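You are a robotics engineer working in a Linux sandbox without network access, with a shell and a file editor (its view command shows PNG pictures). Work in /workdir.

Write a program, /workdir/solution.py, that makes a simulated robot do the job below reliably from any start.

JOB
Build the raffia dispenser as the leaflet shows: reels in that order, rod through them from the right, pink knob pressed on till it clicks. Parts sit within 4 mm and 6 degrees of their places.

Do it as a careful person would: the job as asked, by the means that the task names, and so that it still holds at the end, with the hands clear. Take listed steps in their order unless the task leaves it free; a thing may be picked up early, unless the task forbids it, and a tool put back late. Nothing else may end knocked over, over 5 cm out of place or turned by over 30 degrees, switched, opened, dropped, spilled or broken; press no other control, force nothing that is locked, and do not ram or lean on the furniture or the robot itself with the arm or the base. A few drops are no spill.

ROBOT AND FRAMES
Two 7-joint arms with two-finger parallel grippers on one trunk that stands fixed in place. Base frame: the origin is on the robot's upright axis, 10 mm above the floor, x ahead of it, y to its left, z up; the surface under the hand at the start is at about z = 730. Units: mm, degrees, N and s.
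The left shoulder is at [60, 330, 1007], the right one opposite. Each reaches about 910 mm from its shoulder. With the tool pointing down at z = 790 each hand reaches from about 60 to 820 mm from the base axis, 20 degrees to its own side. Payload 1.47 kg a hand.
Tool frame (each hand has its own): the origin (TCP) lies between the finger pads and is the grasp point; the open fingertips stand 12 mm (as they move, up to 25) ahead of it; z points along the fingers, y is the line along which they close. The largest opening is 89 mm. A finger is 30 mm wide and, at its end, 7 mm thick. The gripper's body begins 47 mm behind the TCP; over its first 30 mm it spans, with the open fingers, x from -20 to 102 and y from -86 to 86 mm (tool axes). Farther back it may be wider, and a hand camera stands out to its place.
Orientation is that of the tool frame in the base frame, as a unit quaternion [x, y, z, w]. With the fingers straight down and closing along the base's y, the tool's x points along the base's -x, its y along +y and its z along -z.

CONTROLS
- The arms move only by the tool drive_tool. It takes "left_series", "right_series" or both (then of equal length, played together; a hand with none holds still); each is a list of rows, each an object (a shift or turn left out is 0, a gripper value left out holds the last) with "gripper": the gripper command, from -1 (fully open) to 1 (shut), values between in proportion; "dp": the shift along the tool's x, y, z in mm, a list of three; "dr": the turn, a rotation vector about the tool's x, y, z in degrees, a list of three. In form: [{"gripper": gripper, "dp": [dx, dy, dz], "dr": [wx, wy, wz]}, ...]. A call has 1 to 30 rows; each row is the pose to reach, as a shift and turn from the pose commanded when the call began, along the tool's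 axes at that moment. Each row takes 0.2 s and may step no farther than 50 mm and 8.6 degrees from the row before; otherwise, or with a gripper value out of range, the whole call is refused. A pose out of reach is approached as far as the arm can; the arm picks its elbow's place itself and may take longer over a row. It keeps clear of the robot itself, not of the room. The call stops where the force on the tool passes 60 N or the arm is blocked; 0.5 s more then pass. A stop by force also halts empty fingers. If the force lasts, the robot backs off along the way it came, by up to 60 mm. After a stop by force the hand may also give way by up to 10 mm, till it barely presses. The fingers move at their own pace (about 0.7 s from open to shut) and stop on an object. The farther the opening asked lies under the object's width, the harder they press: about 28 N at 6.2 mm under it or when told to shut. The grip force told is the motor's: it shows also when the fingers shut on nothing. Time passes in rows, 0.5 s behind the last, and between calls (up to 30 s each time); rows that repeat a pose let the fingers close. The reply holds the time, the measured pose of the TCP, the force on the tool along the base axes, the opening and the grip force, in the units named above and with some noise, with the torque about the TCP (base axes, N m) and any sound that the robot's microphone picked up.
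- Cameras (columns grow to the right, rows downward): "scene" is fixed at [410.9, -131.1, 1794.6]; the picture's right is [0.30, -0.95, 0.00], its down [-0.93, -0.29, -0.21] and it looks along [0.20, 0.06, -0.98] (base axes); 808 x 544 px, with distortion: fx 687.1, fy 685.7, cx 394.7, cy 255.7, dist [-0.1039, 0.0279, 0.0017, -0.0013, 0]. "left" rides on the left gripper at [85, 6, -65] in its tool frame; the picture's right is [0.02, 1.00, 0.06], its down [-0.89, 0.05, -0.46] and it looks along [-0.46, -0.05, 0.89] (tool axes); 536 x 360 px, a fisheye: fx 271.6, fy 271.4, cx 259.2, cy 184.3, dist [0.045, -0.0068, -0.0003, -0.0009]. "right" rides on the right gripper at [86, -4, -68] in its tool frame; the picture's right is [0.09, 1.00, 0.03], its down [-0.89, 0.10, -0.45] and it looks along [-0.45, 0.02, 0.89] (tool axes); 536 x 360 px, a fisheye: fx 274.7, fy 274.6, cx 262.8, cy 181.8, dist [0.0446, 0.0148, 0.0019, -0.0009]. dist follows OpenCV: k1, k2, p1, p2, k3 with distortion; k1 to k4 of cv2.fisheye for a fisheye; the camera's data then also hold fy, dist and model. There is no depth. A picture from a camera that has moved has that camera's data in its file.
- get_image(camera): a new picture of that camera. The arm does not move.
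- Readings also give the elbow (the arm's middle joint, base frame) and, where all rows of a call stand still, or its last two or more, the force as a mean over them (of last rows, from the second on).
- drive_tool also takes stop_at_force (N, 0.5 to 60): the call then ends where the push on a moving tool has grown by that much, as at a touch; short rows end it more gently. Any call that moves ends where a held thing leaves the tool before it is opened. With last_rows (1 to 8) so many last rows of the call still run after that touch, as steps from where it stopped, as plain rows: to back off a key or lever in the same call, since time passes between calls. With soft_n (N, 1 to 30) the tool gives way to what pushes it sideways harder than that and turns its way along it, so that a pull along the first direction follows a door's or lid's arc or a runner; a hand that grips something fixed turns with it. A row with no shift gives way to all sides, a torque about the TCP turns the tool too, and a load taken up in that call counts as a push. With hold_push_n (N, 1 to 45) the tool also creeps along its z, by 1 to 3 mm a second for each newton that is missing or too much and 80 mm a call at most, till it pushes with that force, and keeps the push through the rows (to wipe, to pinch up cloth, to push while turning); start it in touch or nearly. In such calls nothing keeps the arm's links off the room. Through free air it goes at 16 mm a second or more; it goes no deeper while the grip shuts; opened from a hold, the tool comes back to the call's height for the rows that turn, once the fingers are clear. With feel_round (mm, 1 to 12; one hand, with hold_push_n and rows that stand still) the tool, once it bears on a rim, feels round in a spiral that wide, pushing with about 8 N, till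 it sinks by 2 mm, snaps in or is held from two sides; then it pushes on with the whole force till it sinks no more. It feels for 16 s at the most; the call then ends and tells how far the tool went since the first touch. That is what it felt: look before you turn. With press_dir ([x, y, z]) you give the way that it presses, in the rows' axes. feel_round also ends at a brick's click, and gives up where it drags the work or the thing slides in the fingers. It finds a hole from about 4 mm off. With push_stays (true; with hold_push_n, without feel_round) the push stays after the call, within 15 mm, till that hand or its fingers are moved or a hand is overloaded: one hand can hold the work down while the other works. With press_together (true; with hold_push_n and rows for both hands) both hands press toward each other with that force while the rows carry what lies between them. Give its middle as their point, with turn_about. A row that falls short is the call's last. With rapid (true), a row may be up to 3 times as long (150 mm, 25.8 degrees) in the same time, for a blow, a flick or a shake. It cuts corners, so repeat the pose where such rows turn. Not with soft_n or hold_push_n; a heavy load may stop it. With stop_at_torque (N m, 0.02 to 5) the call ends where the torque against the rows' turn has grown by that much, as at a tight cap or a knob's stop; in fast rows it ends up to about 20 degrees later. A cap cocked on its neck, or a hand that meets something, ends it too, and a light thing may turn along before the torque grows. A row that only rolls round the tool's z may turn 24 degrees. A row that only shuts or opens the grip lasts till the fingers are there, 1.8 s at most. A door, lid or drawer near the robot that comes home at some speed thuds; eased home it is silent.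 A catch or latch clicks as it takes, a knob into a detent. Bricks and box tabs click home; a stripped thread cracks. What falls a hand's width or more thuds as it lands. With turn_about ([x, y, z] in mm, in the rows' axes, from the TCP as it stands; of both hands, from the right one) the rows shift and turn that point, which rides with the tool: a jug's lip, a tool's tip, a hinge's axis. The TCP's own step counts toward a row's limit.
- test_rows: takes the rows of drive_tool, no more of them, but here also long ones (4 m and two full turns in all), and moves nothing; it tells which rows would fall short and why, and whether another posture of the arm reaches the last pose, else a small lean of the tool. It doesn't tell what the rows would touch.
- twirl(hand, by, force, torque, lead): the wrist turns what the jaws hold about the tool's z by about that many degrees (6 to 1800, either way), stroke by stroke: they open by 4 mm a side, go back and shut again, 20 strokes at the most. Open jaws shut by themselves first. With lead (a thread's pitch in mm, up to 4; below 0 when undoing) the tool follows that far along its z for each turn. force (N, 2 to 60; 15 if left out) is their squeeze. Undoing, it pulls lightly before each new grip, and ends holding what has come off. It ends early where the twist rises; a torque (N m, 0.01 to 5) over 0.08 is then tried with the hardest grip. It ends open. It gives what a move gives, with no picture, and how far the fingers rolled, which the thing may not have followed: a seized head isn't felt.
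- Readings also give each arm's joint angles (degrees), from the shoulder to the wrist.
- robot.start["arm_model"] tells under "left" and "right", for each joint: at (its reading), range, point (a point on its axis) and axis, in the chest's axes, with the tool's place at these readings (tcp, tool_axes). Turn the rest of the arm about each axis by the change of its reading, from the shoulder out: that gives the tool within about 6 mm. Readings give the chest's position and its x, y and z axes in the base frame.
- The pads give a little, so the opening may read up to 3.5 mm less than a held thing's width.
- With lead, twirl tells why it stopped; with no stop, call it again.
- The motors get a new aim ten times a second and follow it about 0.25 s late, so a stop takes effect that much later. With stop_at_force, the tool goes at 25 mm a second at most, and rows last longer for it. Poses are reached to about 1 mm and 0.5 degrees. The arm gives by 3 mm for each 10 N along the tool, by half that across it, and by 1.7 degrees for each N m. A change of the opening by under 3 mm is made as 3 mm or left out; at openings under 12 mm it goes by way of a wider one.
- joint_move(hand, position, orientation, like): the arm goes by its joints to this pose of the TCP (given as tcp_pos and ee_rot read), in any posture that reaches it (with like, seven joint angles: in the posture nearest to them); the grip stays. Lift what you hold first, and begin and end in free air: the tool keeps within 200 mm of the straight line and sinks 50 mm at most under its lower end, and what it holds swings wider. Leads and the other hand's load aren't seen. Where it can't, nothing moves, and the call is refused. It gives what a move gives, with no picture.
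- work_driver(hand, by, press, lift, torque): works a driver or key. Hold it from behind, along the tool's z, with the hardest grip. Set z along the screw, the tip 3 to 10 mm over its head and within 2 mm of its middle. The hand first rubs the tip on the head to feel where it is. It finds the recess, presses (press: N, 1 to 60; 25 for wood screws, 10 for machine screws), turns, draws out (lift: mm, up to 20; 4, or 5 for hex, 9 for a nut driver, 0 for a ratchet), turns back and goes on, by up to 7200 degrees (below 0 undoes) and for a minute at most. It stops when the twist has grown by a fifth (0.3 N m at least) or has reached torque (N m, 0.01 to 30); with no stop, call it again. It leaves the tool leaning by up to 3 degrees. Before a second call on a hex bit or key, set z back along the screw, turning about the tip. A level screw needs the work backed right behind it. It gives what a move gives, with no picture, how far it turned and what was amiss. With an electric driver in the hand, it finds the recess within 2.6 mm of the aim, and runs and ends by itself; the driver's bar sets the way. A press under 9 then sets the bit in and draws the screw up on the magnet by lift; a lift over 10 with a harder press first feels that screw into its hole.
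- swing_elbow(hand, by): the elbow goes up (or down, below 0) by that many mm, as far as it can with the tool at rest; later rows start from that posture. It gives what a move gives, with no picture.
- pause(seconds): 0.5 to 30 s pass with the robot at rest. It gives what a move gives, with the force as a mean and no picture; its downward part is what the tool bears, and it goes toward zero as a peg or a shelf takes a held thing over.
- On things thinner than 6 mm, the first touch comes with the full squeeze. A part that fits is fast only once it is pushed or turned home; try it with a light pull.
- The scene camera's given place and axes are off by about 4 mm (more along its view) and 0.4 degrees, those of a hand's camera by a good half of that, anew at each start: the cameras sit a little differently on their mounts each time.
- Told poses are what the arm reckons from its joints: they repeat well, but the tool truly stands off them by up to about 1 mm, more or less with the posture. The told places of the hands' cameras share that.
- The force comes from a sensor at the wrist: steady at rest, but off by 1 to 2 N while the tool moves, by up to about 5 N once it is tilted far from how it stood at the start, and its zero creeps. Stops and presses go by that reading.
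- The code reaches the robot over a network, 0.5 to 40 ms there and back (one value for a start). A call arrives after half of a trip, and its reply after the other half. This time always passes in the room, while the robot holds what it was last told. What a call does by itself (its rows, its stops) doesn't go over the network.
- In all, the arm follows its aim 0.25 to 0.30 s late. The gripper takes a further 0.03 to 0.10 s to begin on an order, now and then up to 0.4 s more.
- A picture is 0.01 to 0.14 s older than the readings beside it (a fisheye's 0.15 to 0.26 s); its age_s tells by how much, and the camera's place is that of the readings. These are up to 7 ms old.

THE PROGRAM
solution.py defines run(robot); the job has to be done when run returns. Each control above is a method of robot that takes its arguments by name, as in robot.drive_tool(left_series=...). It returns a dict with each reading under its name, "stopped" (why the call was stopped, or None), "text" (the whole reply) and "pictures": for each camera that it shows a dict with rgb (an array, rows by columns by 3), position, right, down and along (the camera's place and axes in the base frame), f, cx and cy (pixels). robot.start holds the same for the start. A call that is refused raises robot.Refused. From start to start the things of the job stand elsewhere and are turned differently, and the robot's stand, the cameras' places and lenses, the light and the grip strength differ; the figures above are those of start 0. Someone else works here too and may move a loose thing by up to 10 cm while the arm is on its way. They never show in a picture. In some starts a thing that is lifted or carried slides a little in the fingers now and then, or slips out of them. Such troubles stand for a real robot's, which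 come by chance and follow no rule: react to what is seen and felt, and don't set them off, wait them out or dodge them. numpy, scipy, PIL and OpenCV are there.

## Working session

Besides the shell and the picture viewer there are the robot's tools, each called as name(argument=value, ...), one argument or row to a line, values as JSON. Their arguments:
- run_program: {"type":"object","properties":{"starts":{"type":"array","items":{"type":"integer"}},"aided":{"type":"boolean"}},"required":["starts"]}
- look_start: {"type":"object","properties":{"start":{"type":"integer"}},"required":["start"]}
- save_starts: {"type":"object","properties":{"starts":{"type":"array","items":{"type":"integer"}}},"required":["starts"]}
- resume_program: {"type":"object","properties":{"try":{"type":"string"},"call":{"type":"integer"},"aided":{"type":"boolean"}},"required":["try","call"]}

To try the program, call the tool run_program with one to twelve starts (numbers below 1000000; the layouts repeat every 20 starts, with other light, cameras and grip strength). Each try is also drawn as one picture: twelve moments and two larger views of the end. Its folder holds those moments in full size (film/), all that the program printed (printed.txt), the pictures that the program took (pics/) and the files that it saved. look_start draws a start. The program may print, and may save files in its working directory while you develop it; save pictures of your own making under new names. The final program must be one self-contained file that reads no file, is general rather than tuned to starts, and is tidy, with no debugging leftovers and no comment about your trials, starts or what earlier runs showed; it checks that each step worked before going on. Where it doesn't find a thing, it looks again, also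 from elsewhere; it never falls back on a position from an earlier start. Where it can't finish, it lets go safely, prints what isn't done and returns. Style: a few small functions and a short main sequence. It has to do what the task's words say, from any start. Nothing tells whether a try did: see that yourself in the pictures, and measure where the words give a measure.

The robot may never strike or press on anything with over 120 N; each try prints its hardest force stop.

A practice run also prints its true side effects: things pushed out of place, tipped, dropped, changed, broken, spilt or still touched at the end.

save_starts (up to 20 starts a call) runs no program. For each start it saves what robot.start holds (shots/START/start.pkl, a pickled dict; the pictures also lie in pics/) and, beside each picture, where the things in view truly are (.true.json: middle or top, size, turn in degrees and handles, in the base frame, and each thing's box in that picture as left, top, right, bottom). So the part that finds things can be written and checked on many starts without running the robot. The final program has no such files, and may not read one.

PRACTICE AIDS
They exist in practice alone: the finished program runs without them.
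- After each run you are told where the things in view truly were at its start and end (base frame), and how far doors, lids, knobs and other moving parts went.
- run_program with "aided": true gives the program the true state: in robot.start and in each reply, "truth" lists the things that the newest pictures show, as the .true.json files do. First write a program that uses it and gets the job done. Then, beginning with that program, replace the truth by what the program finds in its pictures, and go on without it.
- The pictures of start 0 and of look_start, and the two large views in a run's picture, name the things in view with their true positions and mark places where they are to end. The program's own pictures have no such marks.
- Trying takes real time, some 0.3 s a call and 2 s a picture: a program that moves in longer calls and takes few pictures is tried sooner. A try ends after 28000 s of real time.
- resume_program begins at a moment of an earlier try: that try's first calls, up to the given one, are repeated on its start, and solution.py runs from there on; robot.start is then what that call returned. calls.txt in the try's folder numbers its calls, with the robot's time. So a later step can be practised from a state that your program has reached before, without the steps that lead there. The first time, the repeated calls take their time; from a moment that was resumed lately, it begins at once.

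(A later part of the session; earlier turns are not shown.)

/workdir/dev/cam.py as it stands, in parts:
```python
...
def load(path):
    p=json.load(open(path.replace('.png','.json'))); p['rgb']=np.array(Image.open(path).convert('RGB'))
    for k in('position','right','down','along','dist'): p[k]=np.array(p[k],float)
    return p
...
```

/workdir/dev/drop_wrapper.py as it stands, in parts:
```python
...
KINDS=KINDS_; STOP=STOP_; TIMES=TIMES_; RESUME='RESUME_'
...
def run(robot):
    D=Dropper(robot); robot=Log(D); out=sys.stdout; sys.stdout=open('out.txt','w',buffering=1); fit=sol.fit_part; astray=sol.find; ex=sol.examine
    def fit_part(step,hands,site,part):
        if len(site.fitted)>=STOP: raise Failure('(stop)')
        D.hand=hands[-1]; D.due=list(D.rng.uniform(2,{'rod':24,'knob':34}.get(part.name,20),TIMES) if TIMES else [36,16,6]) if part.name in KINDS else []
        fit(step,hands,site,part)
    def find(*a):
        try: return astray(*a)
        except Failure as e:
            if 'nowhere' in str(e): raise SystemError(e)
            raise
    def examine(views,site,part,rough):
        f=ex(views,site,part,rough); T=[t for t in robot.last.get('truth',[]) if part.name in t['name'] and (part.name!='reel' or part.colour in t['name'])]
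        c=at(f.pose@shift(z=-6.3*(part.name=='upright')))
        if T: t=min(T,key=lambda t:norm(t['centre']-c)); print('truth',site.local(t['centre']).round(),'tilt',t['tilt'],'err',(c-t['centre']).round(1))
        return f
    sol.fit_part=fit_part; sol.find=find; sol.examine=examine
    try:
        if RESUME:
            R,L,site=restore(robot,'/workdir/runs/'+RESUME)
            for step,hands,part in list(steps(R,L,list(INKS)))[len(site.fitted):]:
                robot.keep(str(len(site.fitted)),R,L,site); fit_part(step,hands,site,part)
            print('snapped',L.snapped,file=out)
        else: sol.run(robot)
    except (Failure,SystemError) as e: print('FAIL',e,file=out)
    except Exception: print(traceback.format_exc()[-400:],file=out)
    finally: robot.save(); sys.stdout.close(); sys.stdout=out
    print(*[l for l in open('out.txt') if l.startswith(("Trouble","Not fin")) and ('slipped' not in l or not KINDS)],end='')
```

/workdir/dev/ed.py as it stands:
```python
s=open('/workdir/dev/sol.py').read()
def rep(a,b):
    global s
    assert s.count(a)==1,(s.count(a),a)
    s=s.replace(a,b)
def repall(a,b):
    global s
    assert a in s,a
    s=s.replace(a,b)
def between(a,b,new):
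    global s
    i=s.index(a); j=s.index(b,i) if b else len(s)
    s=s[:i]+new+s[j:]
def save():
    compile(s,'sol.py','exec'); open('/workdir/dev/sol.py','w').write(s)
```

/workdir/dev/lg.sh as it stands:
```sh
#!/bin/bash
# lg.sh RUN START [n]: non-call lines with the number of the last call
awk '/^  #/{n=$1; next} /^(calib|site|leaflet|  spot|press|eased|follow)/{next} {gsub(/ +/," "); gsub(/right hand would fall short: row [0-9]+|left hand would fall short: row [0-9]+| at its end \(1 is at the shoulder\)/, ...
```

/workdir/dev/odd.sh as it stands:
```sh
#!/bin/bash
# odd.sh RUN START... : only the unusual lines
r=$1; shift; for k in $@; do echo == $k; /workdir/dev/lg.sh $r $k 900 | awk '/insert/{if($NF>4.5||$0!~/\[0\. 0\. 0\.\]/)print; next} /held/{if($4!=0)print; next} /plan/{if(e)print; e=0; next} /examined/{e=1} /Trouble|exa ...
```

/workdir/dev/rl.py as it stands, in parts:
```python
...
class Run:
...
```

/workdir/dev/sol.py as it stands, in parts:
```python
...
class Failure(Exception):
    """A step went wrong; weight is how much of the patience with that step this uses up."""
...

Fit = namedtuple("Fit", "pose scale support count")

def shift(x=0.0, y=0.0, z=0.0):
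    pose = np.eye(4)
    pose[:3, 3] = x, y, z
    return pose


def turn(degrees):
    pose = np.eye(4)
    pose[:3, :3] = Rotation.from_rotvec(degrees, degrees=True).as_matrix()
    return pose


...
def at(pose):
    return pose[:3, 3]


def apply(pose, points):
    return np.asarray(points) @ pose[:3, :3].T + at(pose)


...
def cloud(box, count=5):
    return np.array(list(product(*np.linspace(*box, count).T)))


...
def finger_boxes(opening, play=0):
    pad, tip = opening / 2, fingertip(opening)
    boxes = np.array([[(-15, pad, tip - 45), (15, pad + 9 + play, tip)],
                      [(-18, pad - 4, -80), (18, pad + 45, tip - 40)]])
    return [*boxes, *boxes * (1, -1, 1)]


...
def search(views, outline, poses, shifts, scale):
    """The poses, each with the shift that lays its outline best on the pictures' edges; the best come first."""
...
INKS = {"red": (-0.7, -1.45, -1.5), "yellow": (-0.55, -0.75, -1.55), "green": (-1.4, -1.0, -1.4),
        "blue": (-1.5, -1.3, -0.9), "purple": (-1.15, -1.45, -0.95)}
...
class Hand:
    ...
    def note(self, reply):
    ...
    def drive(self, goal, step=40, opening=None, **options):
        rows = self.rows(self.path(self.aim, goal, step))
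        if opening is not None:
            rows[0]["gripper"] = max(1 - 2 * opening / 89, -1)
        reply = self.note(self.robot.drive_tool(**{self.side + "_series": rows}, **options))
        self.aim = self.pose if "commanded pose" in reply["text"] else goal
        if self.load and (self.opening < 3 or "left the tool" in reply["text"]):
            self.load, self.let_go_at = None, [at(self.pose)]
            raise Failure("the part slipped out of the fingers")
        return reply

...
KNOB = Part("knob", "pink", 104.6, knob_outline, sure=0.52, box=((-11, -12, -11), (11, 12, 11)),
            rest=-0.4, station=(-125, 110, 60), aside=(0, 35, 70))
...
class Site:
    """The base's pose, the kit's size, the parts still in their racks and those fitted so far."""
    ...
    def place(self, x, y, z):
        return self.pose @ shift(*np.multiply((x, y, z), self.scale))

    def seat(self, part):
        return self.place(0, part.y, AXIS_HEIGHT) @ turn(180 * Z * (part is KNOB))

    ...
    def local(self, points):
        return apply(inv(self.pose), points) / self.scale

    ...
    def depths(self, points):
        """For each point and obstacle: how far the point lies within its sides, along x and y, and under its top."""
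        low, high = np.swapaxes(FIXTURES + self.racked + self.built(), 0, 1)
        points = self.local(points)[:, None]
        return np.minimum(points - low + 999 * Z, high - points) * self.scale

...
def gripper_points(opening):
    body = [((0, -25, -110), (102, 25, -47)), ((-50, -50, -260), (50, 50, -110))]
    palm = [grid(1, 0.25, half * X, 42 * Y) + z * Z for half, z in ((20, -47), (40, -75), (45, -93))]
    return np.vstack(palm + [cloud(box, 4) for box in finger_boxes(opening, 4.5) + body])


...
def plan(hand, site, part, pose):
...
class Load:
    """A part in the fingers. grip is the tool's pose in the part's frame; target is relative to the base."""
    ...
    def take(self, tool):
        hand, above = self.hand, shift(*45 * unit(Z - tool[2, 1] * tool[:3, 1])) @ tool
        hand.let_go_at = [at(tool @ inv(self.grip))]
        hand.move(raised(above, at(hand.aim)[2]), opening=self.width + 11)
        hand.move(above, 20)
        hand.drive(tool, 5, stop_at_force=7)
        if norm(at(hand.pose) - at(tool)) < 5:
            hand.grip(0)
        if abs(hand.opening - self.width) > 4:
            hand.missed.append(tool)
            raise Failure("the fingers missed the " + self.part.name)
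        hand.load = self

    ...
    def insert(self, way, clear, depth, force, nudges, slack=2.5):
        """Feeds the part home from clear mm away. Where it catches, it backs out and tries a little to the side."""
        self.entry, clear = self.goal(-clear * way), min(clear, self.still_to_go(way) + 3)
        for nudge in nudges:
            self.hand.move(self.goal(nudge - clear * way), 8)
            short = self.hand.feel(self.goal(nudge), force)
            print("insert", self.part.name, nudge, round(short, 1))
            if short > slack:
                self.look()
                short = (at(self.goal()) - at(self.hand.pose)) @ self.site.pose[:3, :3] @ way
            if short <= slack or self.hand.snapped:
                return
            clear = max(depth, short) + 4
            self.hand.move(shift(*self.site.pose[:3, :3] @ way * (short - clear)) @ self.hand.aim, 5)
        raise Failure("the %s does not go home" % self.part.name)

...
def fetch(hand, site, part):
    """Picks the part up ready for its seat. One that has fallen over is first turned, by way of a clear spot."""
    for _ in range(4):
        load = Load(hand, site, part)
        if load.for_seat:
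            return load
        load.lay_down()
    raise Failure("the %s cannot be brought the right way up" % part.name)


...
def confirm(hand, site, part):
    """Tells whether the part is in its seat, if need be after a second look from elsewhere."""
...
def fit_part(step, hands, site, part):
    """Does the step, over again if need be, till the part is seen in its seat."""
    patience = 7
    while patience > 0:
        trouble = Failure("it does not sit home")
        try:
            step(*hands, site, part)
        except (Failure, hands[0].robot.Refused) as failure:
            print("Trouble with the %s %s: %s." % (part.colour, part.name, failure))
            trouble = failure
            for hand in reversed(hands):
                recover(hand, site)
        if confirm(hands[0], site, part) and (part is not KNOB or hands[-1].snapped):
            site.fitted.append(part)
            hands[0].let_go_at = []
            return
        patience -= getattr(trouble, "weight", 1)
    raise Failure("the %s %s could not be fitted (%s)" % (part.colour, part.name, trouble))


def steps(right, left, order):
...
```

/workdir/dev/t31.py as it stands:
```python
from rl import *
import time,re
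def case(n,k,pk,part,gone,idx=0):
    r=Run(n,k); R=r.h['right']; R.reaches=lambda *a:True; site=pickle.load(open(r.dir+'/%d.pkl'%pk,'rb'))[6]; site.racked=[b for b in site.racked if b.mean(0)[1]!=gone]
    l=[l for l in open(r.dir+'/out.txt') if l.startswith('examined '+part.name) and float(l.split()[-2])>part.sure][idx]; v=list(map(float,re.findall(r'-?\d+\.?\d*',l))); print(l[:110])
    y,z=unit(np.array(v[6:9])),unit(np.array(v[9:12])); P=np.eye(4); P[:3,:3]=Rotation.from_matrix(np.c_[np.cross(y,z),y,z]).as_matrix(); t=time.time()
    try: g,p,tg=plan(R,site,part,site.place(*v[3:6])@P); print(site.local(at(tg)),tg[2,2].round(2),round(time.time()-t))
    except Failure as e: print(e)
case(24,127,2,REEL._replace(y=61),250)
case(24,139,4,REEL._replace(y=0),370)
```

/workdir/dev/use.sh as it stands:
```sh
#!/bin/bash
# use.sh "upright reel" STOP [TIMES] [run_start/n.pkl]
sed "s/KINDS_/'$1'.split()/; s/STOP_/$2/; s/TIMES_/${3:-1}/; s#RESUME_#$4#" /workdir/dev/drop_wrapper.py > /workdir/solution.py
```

run_program(
  starts=[127,139,142,152],
  aided=true,
)

```text
start 127: the program ran to its end; ended at 840 s after 522 calls; force stops 0; side effects: none; picture: runs/028_start127/film.png
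truly, at the start (base frame, mm): dispenser upright middle [566.0, -27.0, 783.0], turned -180.0 degrees; dispenser upright middle [565.0, 45.0, 783.0], turned -180.0 degrees; red raffia reel middle [401.0, 20.0, 772.0], turned -34.0 degrees; yellow raffia reel middle [401.0, -96.0, 772.0], turned -32.0 degrees; green raffia reel middle [400.0, 136.0, 772.0], turned -36.0 degrees; blue raffia reel middle [401.0, -38.0, 772.0], turned -33.0 degrees; purple raffia reel middle [401.0, 78.0, 772.0], turned -35.0 degrees; dispenser rod middle [403.0, -476.0, 763.0], turned -45.0 degrees; end knob middle [402.0, -152.0, 758.0], turned -81.0 degrees; dispenser base middle [523.0, -221.0, 761.0], turned -90.0 degrees; raffia dispenser project board middle [484.0, -221.0, 747.0], turned -90.0 degrees; raffia dispenser leaflet middle [805.0, -221.0, 867.0], turned -90.0 degrees; yellow t-shirt middle [623.0, 336.0, 770.0], its own corners (two of the hem, then the upper outer ends) [[563.0, 311.0, 736.0], [613.0, 358.0, 736.0], [729.0, 325.0, 736.0], [648.0, 296.0, 736.0]], the middle of its top edge [639.0, 314.0, 811.0], 17% lying open
truly, at the end (base frame, mm): dispenser upright middle [524.0, -304.0, 783.0], turned 180.0 degrees; dispenser upright middle [524.0, -137.0, 783.0], turned 180.0 degrees; red raffia reel middle [524.0, -161.0, 788.0], turned 0.0 degrees; yellow raffia reel middle [524.0, -191.0, 789.0], turned 0.0 degrees; green raffia reel middle [524.0, -220.0, 788.0], turned 180.0 degrees; blue raffia reel middle [524.0, -251.0, 788.0], turned 180.0 degrees; purple raffia reel middle [524.0, -279.0, 788.0], turned 180.0 degrees; dispenser rod middle [403.0, -476.0, 763.0], turned -22.0 degrees; end knob middle [402.0, -153.0, 758.0], turned -8.0 degrees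; dispenser base middle [524.0, -221.0, 761.0], turned -90.0 degrees; raffia dispenser project board middle [484.0, -221.0, 747.0], turned -90.0 degrees; raffia dispenser leaflet middle [805.0, -221.0, 867.0], turned -90.0 degrees; yellow t-shirt middle [623.0, 336.0, 770.0], its own corners (two of the hem, then the upper outer ends) [[563.0, 311.0, 736.0], [613.0, 358.0, 736.0], [729.0, 325.0, 736.0], [648.0, 296.0, 736.0]], the middle of its top edge [639.0, 314.0, 811.0], 17% lying open
Trouble with the green reel: the fingers missed the reel.
 Trouble with the purple reel: the fingers missed the reel.
 Not finished: (stop). Still to be fitted: rod, knob.

start 139: the program ran to its end; ended at 628 s after 418 calls; force stops 0; side effects: none; picture: runs/028_start139/film.png
truly, at the start (base frame, mm): dispenser upright middle [667.0, 25.0, 799.0], turned -178.0 degrees; dispenser upright middle [665.0, 98.0, 799.0], turned -178.0 degrees; red raffia reel middle [500.0, 69.0, 788.0], turned -123.0 degrees; yellow raffia reel middle [503.0, -48.0, 788.0], turned -124.0 degrees; green raffia reel middle [497.0, 186.0, 788.0], turned -122.0 degrees; blue raffia reel middle [501.0, 11.0, 788.0], turned -124.0 degrees; purple raffia reel middle [498.0, 127.0, 788.0], turned -123.0 degrees; dispenser rod middle [514.0, -431.0, 778.0], turned -84.0 degrees; end knob middle [505.0, -104.0, 773.0], turned -88.0 degrees; dispenser base middle [628.0, -171.0, 777.0], turned -88.0 degrees; raffia dispenser project board middle [589.0, -172.0, 762.0], turned -88.0 degrees; raffia dispenser leaflet middle [899.0, -242.0, 882.0], turned -91.0 degrees
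truly, at the end (base frame, mm): dispenser upright middle [626.0, -87.0, 799.0], turned -178.0 degrees; dispenser upright middle [631.0, -254.0, 799.0], turned -179.0 degrees; red raffia reel middle [627.0, -110.0, 804.0], turned -178.0 degrees; yellow raffia reel middle [628.0, -141.0, 803.0], turned 2.0 degrees; green raffia reel middle [629.0, -170.0, 804.0], turned 2.0 degrees; blue raffia reel middle [630.0, -201.0, 804.0], turned -178.0 degrees; purple raffia reel middle [630.0, -231.0, 803.0], turned -178.0 degrees; dispenser rod middle [514.0, -431.0, 778.0], turned -75.0 degrees; end knob middle [505.0, -104.0, 773.0], turned -7.0 degrees; dispenser base middle [629.0, -171.0, 777.0], turned -88.0 degrees; raffia dispenser project board middle [589.0, -172.0, 762.0], turned -88.0 degrees; raffia dispenser leaflet middle [899.0, -242.0, 882.0], turned -91.0 degrees
Not finished: (stop). Still to be fitted: rod, knob.

start 142: the program ran to its end; ended at 623 s after 412 calls; force stops 0; side effects: none; picture: runs/028_start142/film.png
truly, at the start (base frame, mm): dispenser upright middle [526.0, 21.0, 787.0], turned -173.0 degrees; dispenser upright middle [518.0, 93.0, 787.0], turned -173.0 degrees; red raffia reel middle [357.0, 50.0, 776.0], turned -54.0 degrees; yellow raffia reel middle [371.0, -65.0, 776.0], turned -55.0 degrees; green raffia reel middle [344.0, 165.0, 776.0], turned -54.0 degrees; blue raffia reel middle [364.0, -7.0, 776.0], turned -55.0 degrees; purple raffia reel middle [351.0, 108.0, 776.0], turned -54.0 degrees; dispenser rod middle [414.0, -442.0, 766.0], turned -38.0 degrees; end knob middle [377.0, -120.0, 761.0], turned -85.0 degrees; yellow t-shirt middle [543.0, 389.0, 773.0], its own corners (two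 of the hem, then the upper outer ends) [[486.0, 357.0, 739.0], [531.0, 410.0, 739.0], [649.0, 390.0, 739.0], [572.0, 353.0, 739.0]], the middle of its top edge [561.0, 369.0, 815.0], 17% lying open; dispenser base middle [505.0, -176.0, 765.0], turned -83.0 degrees; raffia dispenser project board middle [467.0, -180.0, 751.0], turned -83.0 degrees; raffia dispenser leaflet middle [749.0, -176.0, 871.0], turned -80.0 degrees
truly, at the end (base frame, mm): dispenser upright middle [515.0, -258.0, 787.0], turned -173.0 degrees; dispenser upright middle [496.0, -93.0, 787.0], turned -173.0 degrees; red raffia reel middle [499.0, -116.0, 792.0], turned -173.0 degrees; yellow raffia reel middle [502.0, -146.0, 792.0], turned -173.0 degrees; green raffia reel middle [505.0, -176.0, 792.0], turned 7.0 degrees; blue raffia reel middle [509.0, -205.0, 791.0], turned 7.0 degrees; purple raffia reel middle [1021.0, 106.0, 764.0], turned 7.0 degrees; dispenser rod middle [414.0, -442.0, 766.0], turned -19.0 degrees; end knob middle [377.0, -120.0, 761.0], turned -56.0 degrees; yellow t-shirt middle [543.0, 389.0, 773.0], its own corners (two of the hem, then the upper outer ends) [[486.0, 357.0, 739.0], [531.0, 410.0, 739.0], [649.0, 390.0, 739.0], [572.0, 353.0, 739.0]], the middle of its top edge [561.0, 369.0, 815.0], 17% lying open; dispenser base middle [505.0, -175.0, 765.0], turned -83.0 degrees; raffia dispenser project board middle [467.0, -180.0, 751.0], turned -83.0 degrees; raffia dispenser leaflet middle [749.0, -176.0, 871.0], turned -80.0 degrees
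FAIL it is nowhere to be seen

start 152: the program ran to its end; ended at 511 s after 340 calls; force stops 0; side effects: rr blue was dropped, not set down; picture: runs/028_start152/film.png
truly, at the start (base frame, mm): dispenser upright middle [690.0, 22.0, 797.0], turned -177.0 degrees; dispenser upright middle [686.0, 95.0, 797.0], turned -177.0 degrees; red raffia reel middle [523.0, 62.0, 786.0], turned -174.0 degrees; yellow raffia reel middle [529.0, -54.0, 786.0], turned -175.0 degrees; green raffia reel middle [517.0, 175.0, 786.0], turned 85.0 degrees; blue raffia reel middle [526.0, 4.0, 786.0], turned -175.0 degrees; purple raffia reel middle [520.0, 120.0, 786.0], turned -171.0 degrees; dispenser rod middle [549.0, -435.0, 776.0], turned -35.0 degrees; end knob middle [532.0, -110.0, 771.0], turned -90.0 degrees; raffia dispenser project board middle [618.0, -176.0, 761.0], turned -87.0 degrees; dispenser base middle [657.0, -174.0, 775.0], turned -87.0 degrees
truly, at the end (base frame, mm): dispenser upright middle [654.0, -91.0, 797.0], turned -177.0 degrees; dispenser upright middle [662.0, -258.0, 797.0], turned -177.0 degrees; red raffia reel middle [655.0, -115.0, 802.0], turned -177.0 degrees; yellow raffia reel middle [656.0, -145.0, 801.0], turned -174.0 degrees; green raffia reel middle [658.0, -175.0, 802.0], turned -177.0 degrees; blue raffia reel middle [659.0, -204.0, 802.0], turned -177.0 degrees; purple raffia reel middle [660.0, -234.0, 802.0], turned -177.0 degrees; dispenser rod middle [549.0, -435.0, 776.0], turned -16.0 degrees; end knob middle [532.0, -110.0, 771.0], turned -78.0 degrees; dispenser base middle [658.0, -175.0, 775.0], turned -87.0 degrees; raffia dispenser project board middle [618.0, -176.0, 761.0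], turned -87.0 degrees; raffia dispenser leaflet middle [939.0, -199.0, 881.0], turned -103.0 degrees
Not finished: (stop). Still to be fitted: rod, knob.
```

```bash
cd /workdir; python - <<'E'
import glob,re
for f in sorted(glob.glob('runs/*/out.txt')):
    L=open(f).read().split('\n')
    for i,l in enumerate(L):
        if 'left the tool' in l and 'left the tool; commanded pose' not in l:
            j=i
            while j>0 and not L[j].startswith(('gripped','held','close','examined')): j-=1
            prev=[re.search(r't[\d.]+ . \[[^]]*\]',x).group(0) for x in L[max(j-3,i-5):i+1] if ' drive ' in x]
            print(f[5:17],L[j][:16],*prev[-4:],re.search(r'stopped in row \d+',l) and re.search(r'stopped in row \d+',l).group(0))
E
dev/odd.sh 28 127 | tail -32
```

```text
012_start22/ gripped reel [ 0 t190.5 r [364.6,-8.0,786.1] t193.4 r [365.0,-8.0,804.3] t194.8 r [365.2,-9.1,879.9] t196.3 r [433.3,-103.3,880.2] stopped in row 5
012_start22/ gripped knob [-0 t321.1 l [377.6,-128.7,781.7] t324.0 l [377.4,-128.9,799.0] t325.2 l [377.2,-129.1,886.8] t328.4 l [430.7,-67.4,890.5] stopped in row 12
012_start39/ gripped upright  t64.4 r [665.4,24.6,834.1] t65.6 r [665.4,24.6,834.0] t68.3 r [666.0,25.5,851.8] t69.8 r [665.3,24.9,921.3] stopped in row 4
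015_start39/ gripped upright  t38.3 r [660.2,98.0,832.6] t41.3 r [660.5,97.9,850.9] t42.8 r [660.5,98.5,919.3] t44.8 r [644.7,-60.6,919.8] stopped in row 7
017_start82/ gripped upright  t67.9 r [526.0,22.2,821.2] t68.8 r [526.0,22.2,822.3] t71.7 r [525.6,21.9,840.1] t72.8 r [526.0,22.1,871.9] stopped in row 2
022_start113 gripped reel [ 0 t168.2 r [413.1,184.2,781.5] t171.1 r [412.7,184.0,799.9] t172.4 r [413.3,183.8,874.0] t173.1 r [414.3,178.1,874.0] stopped in row 1
022_start96/ gripped upright  t67.4 r [508.1,-37.6,816.1] t68.3 r [508.1,-37.6,816.2] t71.3 r [508.4,-38.0,834.3] t72.3 r [508.6,-37.6,865.8] stopped in row 2
024_start127 gripped upright  t39.4 r [565.1,-28.1,818.2] t42.4 r [565.2,-28.0,836.2] t43.3 r [564.8,-27.7,868.5] t45.0 r [547.8,-138.7,867.4] stopped in row 5
#111 ex [-41.47 136.3 11.88] [ 0.02 -1. 0. 0. 0. 1. ] 0.69 3
#111 plan 0 [0 0] [0. 0.] [(0, -148), (0, 40)]
#148 Trouble with the yellow reel: .
#173 truth [-125. 129. 16.] tilt 90 err [-0.1 -0.1 -0.7]
#173 ex [-124.91 128.66 15.35] [ 0. 1. -0.01 -0. 0.01 1. ] 0.67 3
#173 plan 0 [0 0] [0. 0.] [(0, 26), (0, 44)]
#210 Trouble with the green reel: .
#247 truth [-42. 152. -2.] tilt 180 err [ 0. -0.2 -0.9]
#247 ex [-42.32 152.07 -2.46] [-0.01 0.02 1. -0.5 0.87 -0.02] 0.69 3
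#247 plan 16 [39 0] [2.49 2.2 ] [(45, 119), (45, 79)]
#252 Trouble with the green reel: the fingers missed the reel.
#281 truth [-42. 153. -2.] tilt 180 err [ 0. -0.1 -1.2]
#281 ex [-41.79 152.4 -2.73] [ 0.01 0. 1. -0.5 0.87 0. ] 0.72 3
#281 plan 21 [0 0] [0.99 3.75] [(30, 58), (60, -101)]
#314 truth [ -39. -279. 13.] tilt 90 err [-0.6 -0.7 -1.2]
#314 ex [ -39.53 -279.69 11.68] [ 0.01 -1. -0.01 -0. -0.01 1. ] 0.69 3
#314 plan 0 [0 0] [0. 0.] [(1, -99), (0, 47)]
#352 Trouble with the blue reel: .
#377 truth [-89. 69. 13.] tilt 90 err [ 0.3 -0.5 -0.9]
#377 ex [-88.62 68.46 12.04] [ 0.01 1. -0. 0. 0. 1. ] 0.71 3
#377 plan 30 [ 0 60] [0. 0.5] [(0, 125), (0, -9)]
#410 truth [ -29. -280. 13.] tilt 90 err [-0.5 0.3 -1.8]
#410 ex [ -29.15 -279.78 11.1 ] [ 0.01 1. 0.01 -0. -0.01 1. ] 0.71 3
#410 plan 0 [0 0] [0. 0.] [(1, 80), (0, 51)]
#447 Trouble with the purple reel: .
#472 truth [-90. 89. 13.] tilt 90 err [ 0.4 -0.1 -0.8]
#472 ex [-89.47 89.2 12.15] [-0.36 0.93 -0. -0. 0. 1. ] 0.73 3
#472 plan 0 [8 0] [0.72 0. ] [(24, 54), (0, 54)]
#477 Trouble with the purple reel: the fingers missed the reel.
#502 truth [-91. 89. 13.] tilt 90 err [ 0.4 -0.1 -0.6]
#502 ex [-90.56 88.76 12.31] [ 0.36 -0.93 0. 0.01 0.01 1. ] 0.71 3
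#502 plan 1 [7 0] [1.19 0.01] [(25, -126), (3, 54)]
```

```bash
cd /workdir/dev; cat > t30.py <<'E'
from rl import *
r=Run(28,127); h=r.h['right']
for i,pk in (252,4),(477,6):
    site=pickle.load(open(r.dir+'/%d.pkl'%pk,'rb'))[6]
    while r.log[i][1].get('stop_at_force')!=7: i-=1
    l=r.log[i]
    h.note(r.log[i-1][2]); a=h.pose; row=l[1]['right_series'][-1]; g=a@shift(*row['dp'])@turn(row['dr'])
    h.note(l[2]); p=h.pose; L=inv(site.pose)@p
    print(i,'from',site.local(at(a)),site.local(at(p)),'goal',site.local(at(g)),L[:3,0],L[:3,1],L[:3,2],l[2]['right_force'],l[2]['right_torque'],h.opening,l[2]['stopped'],r.log[i+1][2]['right_opening'])
    for b in finger_boxes(h.opening)+[((0, -25, -110), (102, 25, -47))]:
        q=site.local(apply(p,cloud(b,12))); dp=site.depths(apply(p,cloud(b,12))).min(2); k=np.unravel_index(dp.argmax(),dp.shape)
        print('   ',q[q[:,2].argmin()],dp.max().round(1),q[k[0]],k[1])
    top=apply(inv(p),apply(site.pose,np.array([(x,y,z) for x,z in ((-22,48),(-15,57),(0,62.5),(15,57)) for y in (91,)])*site.scale)); print('upright top in tool',top.round())
E
python t30.py; cd ..; grep -h "^plan\|^Trouble\|^RETRY\|^gripped" runs/0{16,19,20,22,23,24,28}*/out.txt | awk '/^plan/{p=$0; next} /missed/{if(p)print "MISS",p; p=""} /^gripped/{if(p && $2=="reel" && p !~ /^plan [0-7] /)print "ok",$2,p; p=""}' | sed -E 's/ +/ /g'
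```

```text
252 from [-29.63 154.33  58.48] [-29.22 154.12  35.87] goal [-29.73 153.32  12.23] [-0.71  0.01  0.7 ] [-0.01  1.   -0.03] [-0.7  -0.02 -0.71] [0.7, 0.1, 1.4] [-0.1, 0.04, 0.02] 62.8 stopped in row 7 (right hand): the force on the tool changed by as much as was asked; the commanded pose now lies on the row's line, as far along as the tool got 62.8
    [-32.8  195.13   9.25] -23.9 [-32.8  195.13   9.25] 1
    [ -1.9  233.18  35.59] -34.0 [ -1.9  233.18  35.59] 5
    [-32.36 121.02  11.2 ] -10.9 [-32.35 118.49  11.26] 2
    [ -1.28 126.05  38.41] 4.0 [12.3  85.24 57.93] 29
    [  4.59 181.04  69.84] -37.1 [  4.89 129.43  71.2 ] 29
upright top in tool [[  2. -61. -12.]
 [  4. -62. -23.]
 [ -3. -62. -37.]
 [-17. -62. -43.]]
477 from [-67.11  96.31  64.37] [-79.51  91.59  31.64] goal [-84.57  89.47  22.12] [-0.36  0.93 -0.  ] [ 0.85  0.33 -0.41] [-0.38 -0.15 -0.91] [0.8, 0.3, 0.0] [-0.05, 0.11, 0.0] 62.8 stopped in row 9 (right hand): the force on the tool changed by as much as was asked; the commanded pose now lies on the row's line, as far along as the tool got 62.8
    [-57.32 116.71  -4.13] 0.2 [-44.52  88.47  -0.2 ] 2
    [-11.17 138.01  18.52] -2.4 [-24.51  93.06  55.98] 27
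    [-120.51   92.27   25.95] -14.5 [-120.51   92.27   25.95] 25
    [-102.52  102.67   62.01] -45.8 [-72.09  74.72 103.23] 28
    [-77.29 205.5   65.26] -16.1 [-38.72 107.53  78.23] 27
upright top in tool [[-21.  41. -35.]
 [-23.  43. -46.]
 [-28.  53. -56.]
 [-34.  68. -57.]]
MISS plan 32 [1 0] [2.81 2.2 ] [(45, 71), (45, -119)]
MISS plan 0 [0 0] [0. 0.] [(0, -28), (0, 140)]
MISS plan 15 [0 0] [5.62 0.16] [(12, 117), (12, 139)]
MISS plan 9 [0 0] [5.3 0.16] [(12, -62), (12, 139)]
MISS plan 5 [0 1] [6.04 1.38] [(28, -63), (28, -41)]
MISS plan 19 [0 0] [5.03 0.88] [(28, 118), (28, 139)]
MISS plan 16 [49 0] [2.79 2.2 ] [(46, 75), (45, 79)]
MISS plan 16 [35 0] [2.46 2.2 ] [(44, 56), (45, 79)]
ok reel plan 21 [27 0] [1.61 3.75] [(29, -100), (60, -101)]
MISS plan 0 [0 0] [0. 0.] [(0, 87), (0, 40)]
MISS plan 2 [3 0] [0.27 0.04] [(15, 87), (6, 40)]
MISS plan 3 [4 0] [0.27 0.09] [(14, 86), (9, 40)]
ok reel plan 17 [0 0] [1.48 2.2 ] [(37, 85), (45, -103)]
MISS plan 16 [39 0] [2.49 2.2 ] [(45, 119), (45, 79)]
ok reel plan 21 [0 0] [0.99 3.75] [(30, 58), (60, -101)]
ok reel plan 30 [ 0 60] [0. 0.5] [(0, 125), (0, -9)]
MISS plan 0 [8 0] [0.72 0. ] [(24, 54), (0, 54)]
ok reel plan 30 [ 0 60] [0. 0.5] [(1, -55), (0, -16)]
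ok reel plan 30 [13 60] [2.04 0.5 ] [(42, 127), (0, -8)]
ok reel plan 16 [0 0] [0.63 2.2 ] [(24, 143), (45, 73)]
```

```bash
cd /workdir/dev; cat > e.py <<'E'
from ed import *
rep('''                      [(-18, pad - 4, -80), (18, pad + 45, tip - 40)]])''','''                      [(-18 - play, pad - 4, -80), (18 + play, pad + 45 + play, tip - 40)]])''')
rep('''    return np.vstack(palm + [cloud(box, 4) for box in finger_boxes(opening, 4.5) + body])''',
'''    return np.vstack(palm + [cloud(box, 7) for box in finger_boxes(opening, 4.5)] + [cloud(box, 4) for box in body])''')
save()
E
python e.py; cat > t33.py <<'E'
from rl import *
import time
from multiprocessing import Pool
def job(a):
    (x,y,yaw,s)=a
    st=pickle.load(open('/workdir/shots/0/start.pkl','rb')); o=io.StringIO()
    with contextlib.redirect_stdout(io.StringIO()): R,L=[Hand(types.SimpleNamespace(start=st),k) for k in('right','left')]
    R.reaches=L.reaches=lambda *a:True
    site=Site(shift(x,y,758)@turn(yaw*Z),s); t=time.time(); res=[]
    racks=[(45,275),(45,200),(-125,250),(-125,130),(-125,370),(-125,190),(-125,310),(-125,-263),(-125,72)]
    for (step,hands,part),xy in zip(steps(R,L,list(INKS)),racks):
        pose=site.place(*xy,part.rest); site.racked[:]=[b for b in site.racked if norm((b.mean(0)-site.local(at(pose)))[:2])>18]
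        o=io.StringIO()
        with contextlib.redirect_stdout(o): g,p,tg=plan(hands[-1],site,part,pose)
        w=o.getvalue().split('['); res.append(w[0][5:].strip()+':%.1f'%sum(map(float,w[2].strip('] ').split()))+('' if np.allclose(at(tg),at(site.seat(part))) else '!')); site.fitted.append(part)
    return a,' '.join(res),round(time.time()-t)
with Pool(4) as p:
    for r in p.map(job,[(671,-173,-4,.955),(652,-198,0,1.0),(680,-190,0,.93),(614,-178,4,.98),(505,-176,7,.96),(433,-184,0,.93),(455,-300,0,.97),(437,-123,0,.95)]): print(*r)
E
OMP_NUM_THREADS=1 python t33.py; python t31.py
```

```text
(671, -173, -4, 0.955) 19:2.0 16:0.6 0:0.0 0:0.0 4:0.3 0:0.0 0:0.0 0:0.0 0:1.0 24
(652, -198, 0, 1.0) 17:0.9 14:0.1 0:0.0 0:0.0 0:0.0 0:0.0 0:0.0 0:1.8 0:0.9 25
(680, -190, 0, 0.93) 18:1.3 15:0.3 0:0.0 0:0.0 1:0.0 0:0.0 0:0.0 0:0.0 0:3.0 24
(614, -178, 4, 0.98) 14:0.1 12:0.0 0:0.0 0:0.0 0:0.0 0:0.0 0:0.0 0:0.8 0:0.0 27
(505, -176, 7, 0.96) 12:0.0 12:0.0 0:0.0 0:0.0 0:0.0 0:0.0 0:0.0 0:0.0 0:0.0 29
(433, -184, 0, 0.93) 12:0.0 12:0.0 0:0.0 0:0.0 0:0.0 0:0.0 0:0.0 0:0.0 0:0.0 28
(455, -300, 0, 0.97) 12:0.5 12:0.0 0:0.0 0:0.0 0:0.0 0:0.0 0:0.0 0:0.4 0:0.0 28
(437, -123, 0, 0.95) 12:0.0 12:0.0 0:0.0 0:0.0 0:0.0 0:0.0 0:0.0 0:0.0 0:0.0 28
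examined reel [-23.14 133.98   8.  ] [-43.96 157.52  -3.22] [ 0.01 -0.02  1.   -0.26  0.96  0.02] 0.65 3

plan 21 [17  2] [1.85 3.79] [(30, -11), (60, -98)]
[ -40.  -280.    13.1] 0.99 9
examined reel [-68.4 197.1   8. ] [-68.41 199.41  12.93] [-0.06  1.   -0.02 -0.    0.02  1.  ] 0.68 3

plan 30 [ 0 60] [0.  0.5] [(1, 120), (0, -16)]
[ -40.  -280.    13.1] 1.0 9
```

```bash
cd /workdir/dev; cat > e.py <<'E'
from ed import *
rep('''Fit = namedtuple(''','''class Slip(Failure):
    """The part has fallen out of the fingers."""


Fit = namedtuple(''')
rep('raise Failure("the part slipped out of the fingers")','raise Slip("it slipped out of the fingers")')
rep('''        if confirm(hands[0], site, part) and (part is not KNOB or hands[-1].snapped):''',
'''        fallen = isinstance(trouble, Slip) and part.name == "reel"
        if not fallen and confirm(hands[0], site, part) and (part is not KNOB or hands[-1].snapped):''')
rep('raise Failure("the fingers missed the " + self.part.name)','raise Failure("the fingers missed it")')
rep('raise Failure("the %s does not go home" % self.part.name)','raise Failure("it does not go home")')
rep('raise Failure("the %s cannot be brought the right way up" % part.name)','raise Failure("it cannot be brought the right way up")')
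save()
s=open('drop_wrapper.py').read()
s=s.replace("    sol.fit_part=fit_part;","""    ins=Load.insert; done=set()
    def insert(self,*a):
        if 'bay' in KINDS and self.part.name=='reel' and self.part.colour not in done: done.add(self.part.colour); D.due=[0]
        return ins(self,*a)
    Load.insert=insert
    sol.fit_part=fit_part;""")
open('drop_wrapper.py','w').write(s)
E
python e.py; sed -i 's/the part slipped out of the fingers/it slipped out of the fingers/' odd.sh; ./use.sh bay 7
```

```text
(no output)
```

run_program(
  starts=[152,154],
  aided=true,
)

```text
start 152: the program ran to its end; ended at 589 s after 375 calls; force stops 0; side effects: none; picture: runs/029_start152/film.png
truly, at the start (base frame, mm): dispenser upright middle [690.0, 22.0, 797.0], turned -177.0 degrees; dispenser upright middle [686.0, 95.0, 797.0], turned -177.0 degrees; red raffia reel middle [523.0, 62.0, 786.0], turned -174.0 degrees; yellow raffia reel middle [529.0, -54.0, 786.0], turned -175.0 degrees; green raffia reel middle [517.0, 175.0, 786.0], turned 85.0 degrees; blue raffia reel middle [526.0, 4.0, 786.0], turned -175.0 degrees; purple raffia reel middle [520.0, 120.0, 786.0], turned -171.0 degrees; dispenser rod middle [549.0, -435.0, 776.0], turned -35.0 degrees; end knob middle [532.0, -110.0, 771.0], turned -90.0 degrees; raffia dispenser project board middle [618.0, -176.0, 761.0], turned -87.0 degrees; dispenser base middle [657.0, -174.0, 775.0], turned -87.0 degrees
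truly, at the end (base frame, mm): dispenser upright middle [653.0, -91.0, 797.0], turned -177.0 degrees; dispenser upright middle [661.0, -258.0, 797.0], turned -178.0 degrees; red raffia reel middle [654.0, -115.0, 802.0], turned 3.0 degrees; yellow raffia reel middle [655.0, -144.0, 801.0], turned -171.0 degrees; green raffia reel middle [657.0, -175.0, 801.0], turned -171.0 degrees; blue raffia reel middle [658.0, -205.0, 801.0], turned -172.0 degrees; purple raffia reel middle [660.0, -233.0, 801.0], turned -173.0 degrees; dispenser rod middle [549.0, -435.0, 776.0], turned -17.0 degrees; end knob middle [532.0, -110.0, 771.0], turned -90.0 degrees; dispenser base middle [657.0, -175.0, 775.0], turned -87.0 degrees; raffia dispenser project board middle [618.0, -176.0, 761.0], turned -87.0 degrees; raffia dispenser leaflet middle [939.0, -199.0, 881.0], turned -103.0 degrees
Not finished: (stop). Still to be fitted: rod, knob.

start 154: the program ran to its end; ended at 566 s after 372 calls; force stops 0; side effects: none; picture: runs/029_start154/film.png
truly, at the start (base frame, mm): dispenser upright middle [488.0, 67.0, 791.0], turned 177.0 degrees; dispenser upright middle [491.0, 138.0, 791.0], turned 177.0 degrees; red raffia reel middle [327.0, 122.0, 780.0], turned -178.0 degrees; yellow raffia reel middle [322.0, 7.0, 780.0], turned 28.0 degrees; green raffia reel middle [332.0, 237.0, 780.0], turned -178.0 degrees; blue raffia reel middle [325.0, 64.0, 780.0], turned 89.0 degrees; purple raffia reel middle [330.0, 179.0, 780.0], turned -178.0 degrees; dispenser rod middle [305.0, -369.0, 770.0], turned -23.0 degrees; end knob middle [319.0, -49.0, 766.0], turned -94.0 degrees; dispenser base middle [436.0, -123.0, 769.0], turned -93.0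 degrees; raffia dispenser project board middle [398.0, -121.0, 755.0], turned -93.0 degrees; raffia dispenser leaflet middle [704.0, -202.0, 875.0], turned -89.0 degrees; yellow t-shirt middle [564.0, 428.0, 778.0], its own corners (two of the hem, then the upper outer ends) [[503.0, 406.0, 744.0], [555.0, 451.0, 744.0], [669.0, 413.0, 744.0], [586.0, 388.0, 744.0]], the middle of its top edge [578.0, 406.0, 819.0], 17% lying open
truly, at the end (base frame, mm): dispenser upright middle [441.0, -40.0, 791.0], turned 178.0 degrees; dispenser upright middle [433.0, -205.0, 791.0], turned 177.0 degrees; red raffia reel middle [440.0, -64.0, 796.0], turned 177.0 degrees; yellow raffia reel middle [439.0, -93.0, 796.0], turned -3.0 degrees; green raffia reel middle [437.0, -123.0, 795.0], turned -3.0 degrees; blue raffia reel middle [436.0, -152.0, 795.0], turned 177.0 degrees; purple raffia reel middle [434.0, -181.0, 796.0], turned -3.0 degrees; dispenser rod middle [305.0, -369.0, 770.0], turned -16.0 degrees; end knob middle [319.0, -49.0, 766.0], turned -86.0 degrees; dispenser base middle [437.0, -123.0, 769.0], turned -93.0 degrees; raffia dispenser project board middle [398.0, -121.0, 755.0], turned -93.0 degrees; raffia dispenser leaflet middle [704.0, -202.0, 875.0], turned -89.0 degrees; yellow t-shirt middle [564.0, 428.0, 778.0], its own corners (two of the hem, then the upper outer ends) [[503.0, 406.0, 744.0], [555.0, 451.0, 744.0], [669.0, 413.0, 744.0], [586.0, 388.0, 744.0]], the middle of its top edge [578.0, 406.0, 819.0], 17% lying open
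Not finished: (stop). Still to be fitted: rod, knob.
```

```bash
cd /workdir/dev; cp sol.py sol_v9.py; ./use.sh "" 9; cat > chk.py <<'E'
# summary of margins in logged runs
import sys,glob,re,numpy as np
for d in sorted(glob.glob('/workdir/runs/%03d_*'%int(sys.argv[1]))):
    L=open(d+'/out.txt').read().split('\n'); last=lambda l:float(l.split()[-1])
    def m(p): 
        v=[last(l) for l in L if l.startswith(p)]; return '%.2f'%min(v) if v else '-'
    print(d.split('start')[1],'site',m('site'),'fol',m('follow'),'close',*[m('close '+k) for k in('upright','reel','rod','knob')],'check',*[m('check '+k) for k in('upright','reel','rod','knob')],[l[9:42] for l in L if l.startswith('leaflet')][-1],'press',sum(l.startswith('press') for l in L),'snap',sum('snap' in l for l in L))
E
```

```text
(no output)
```

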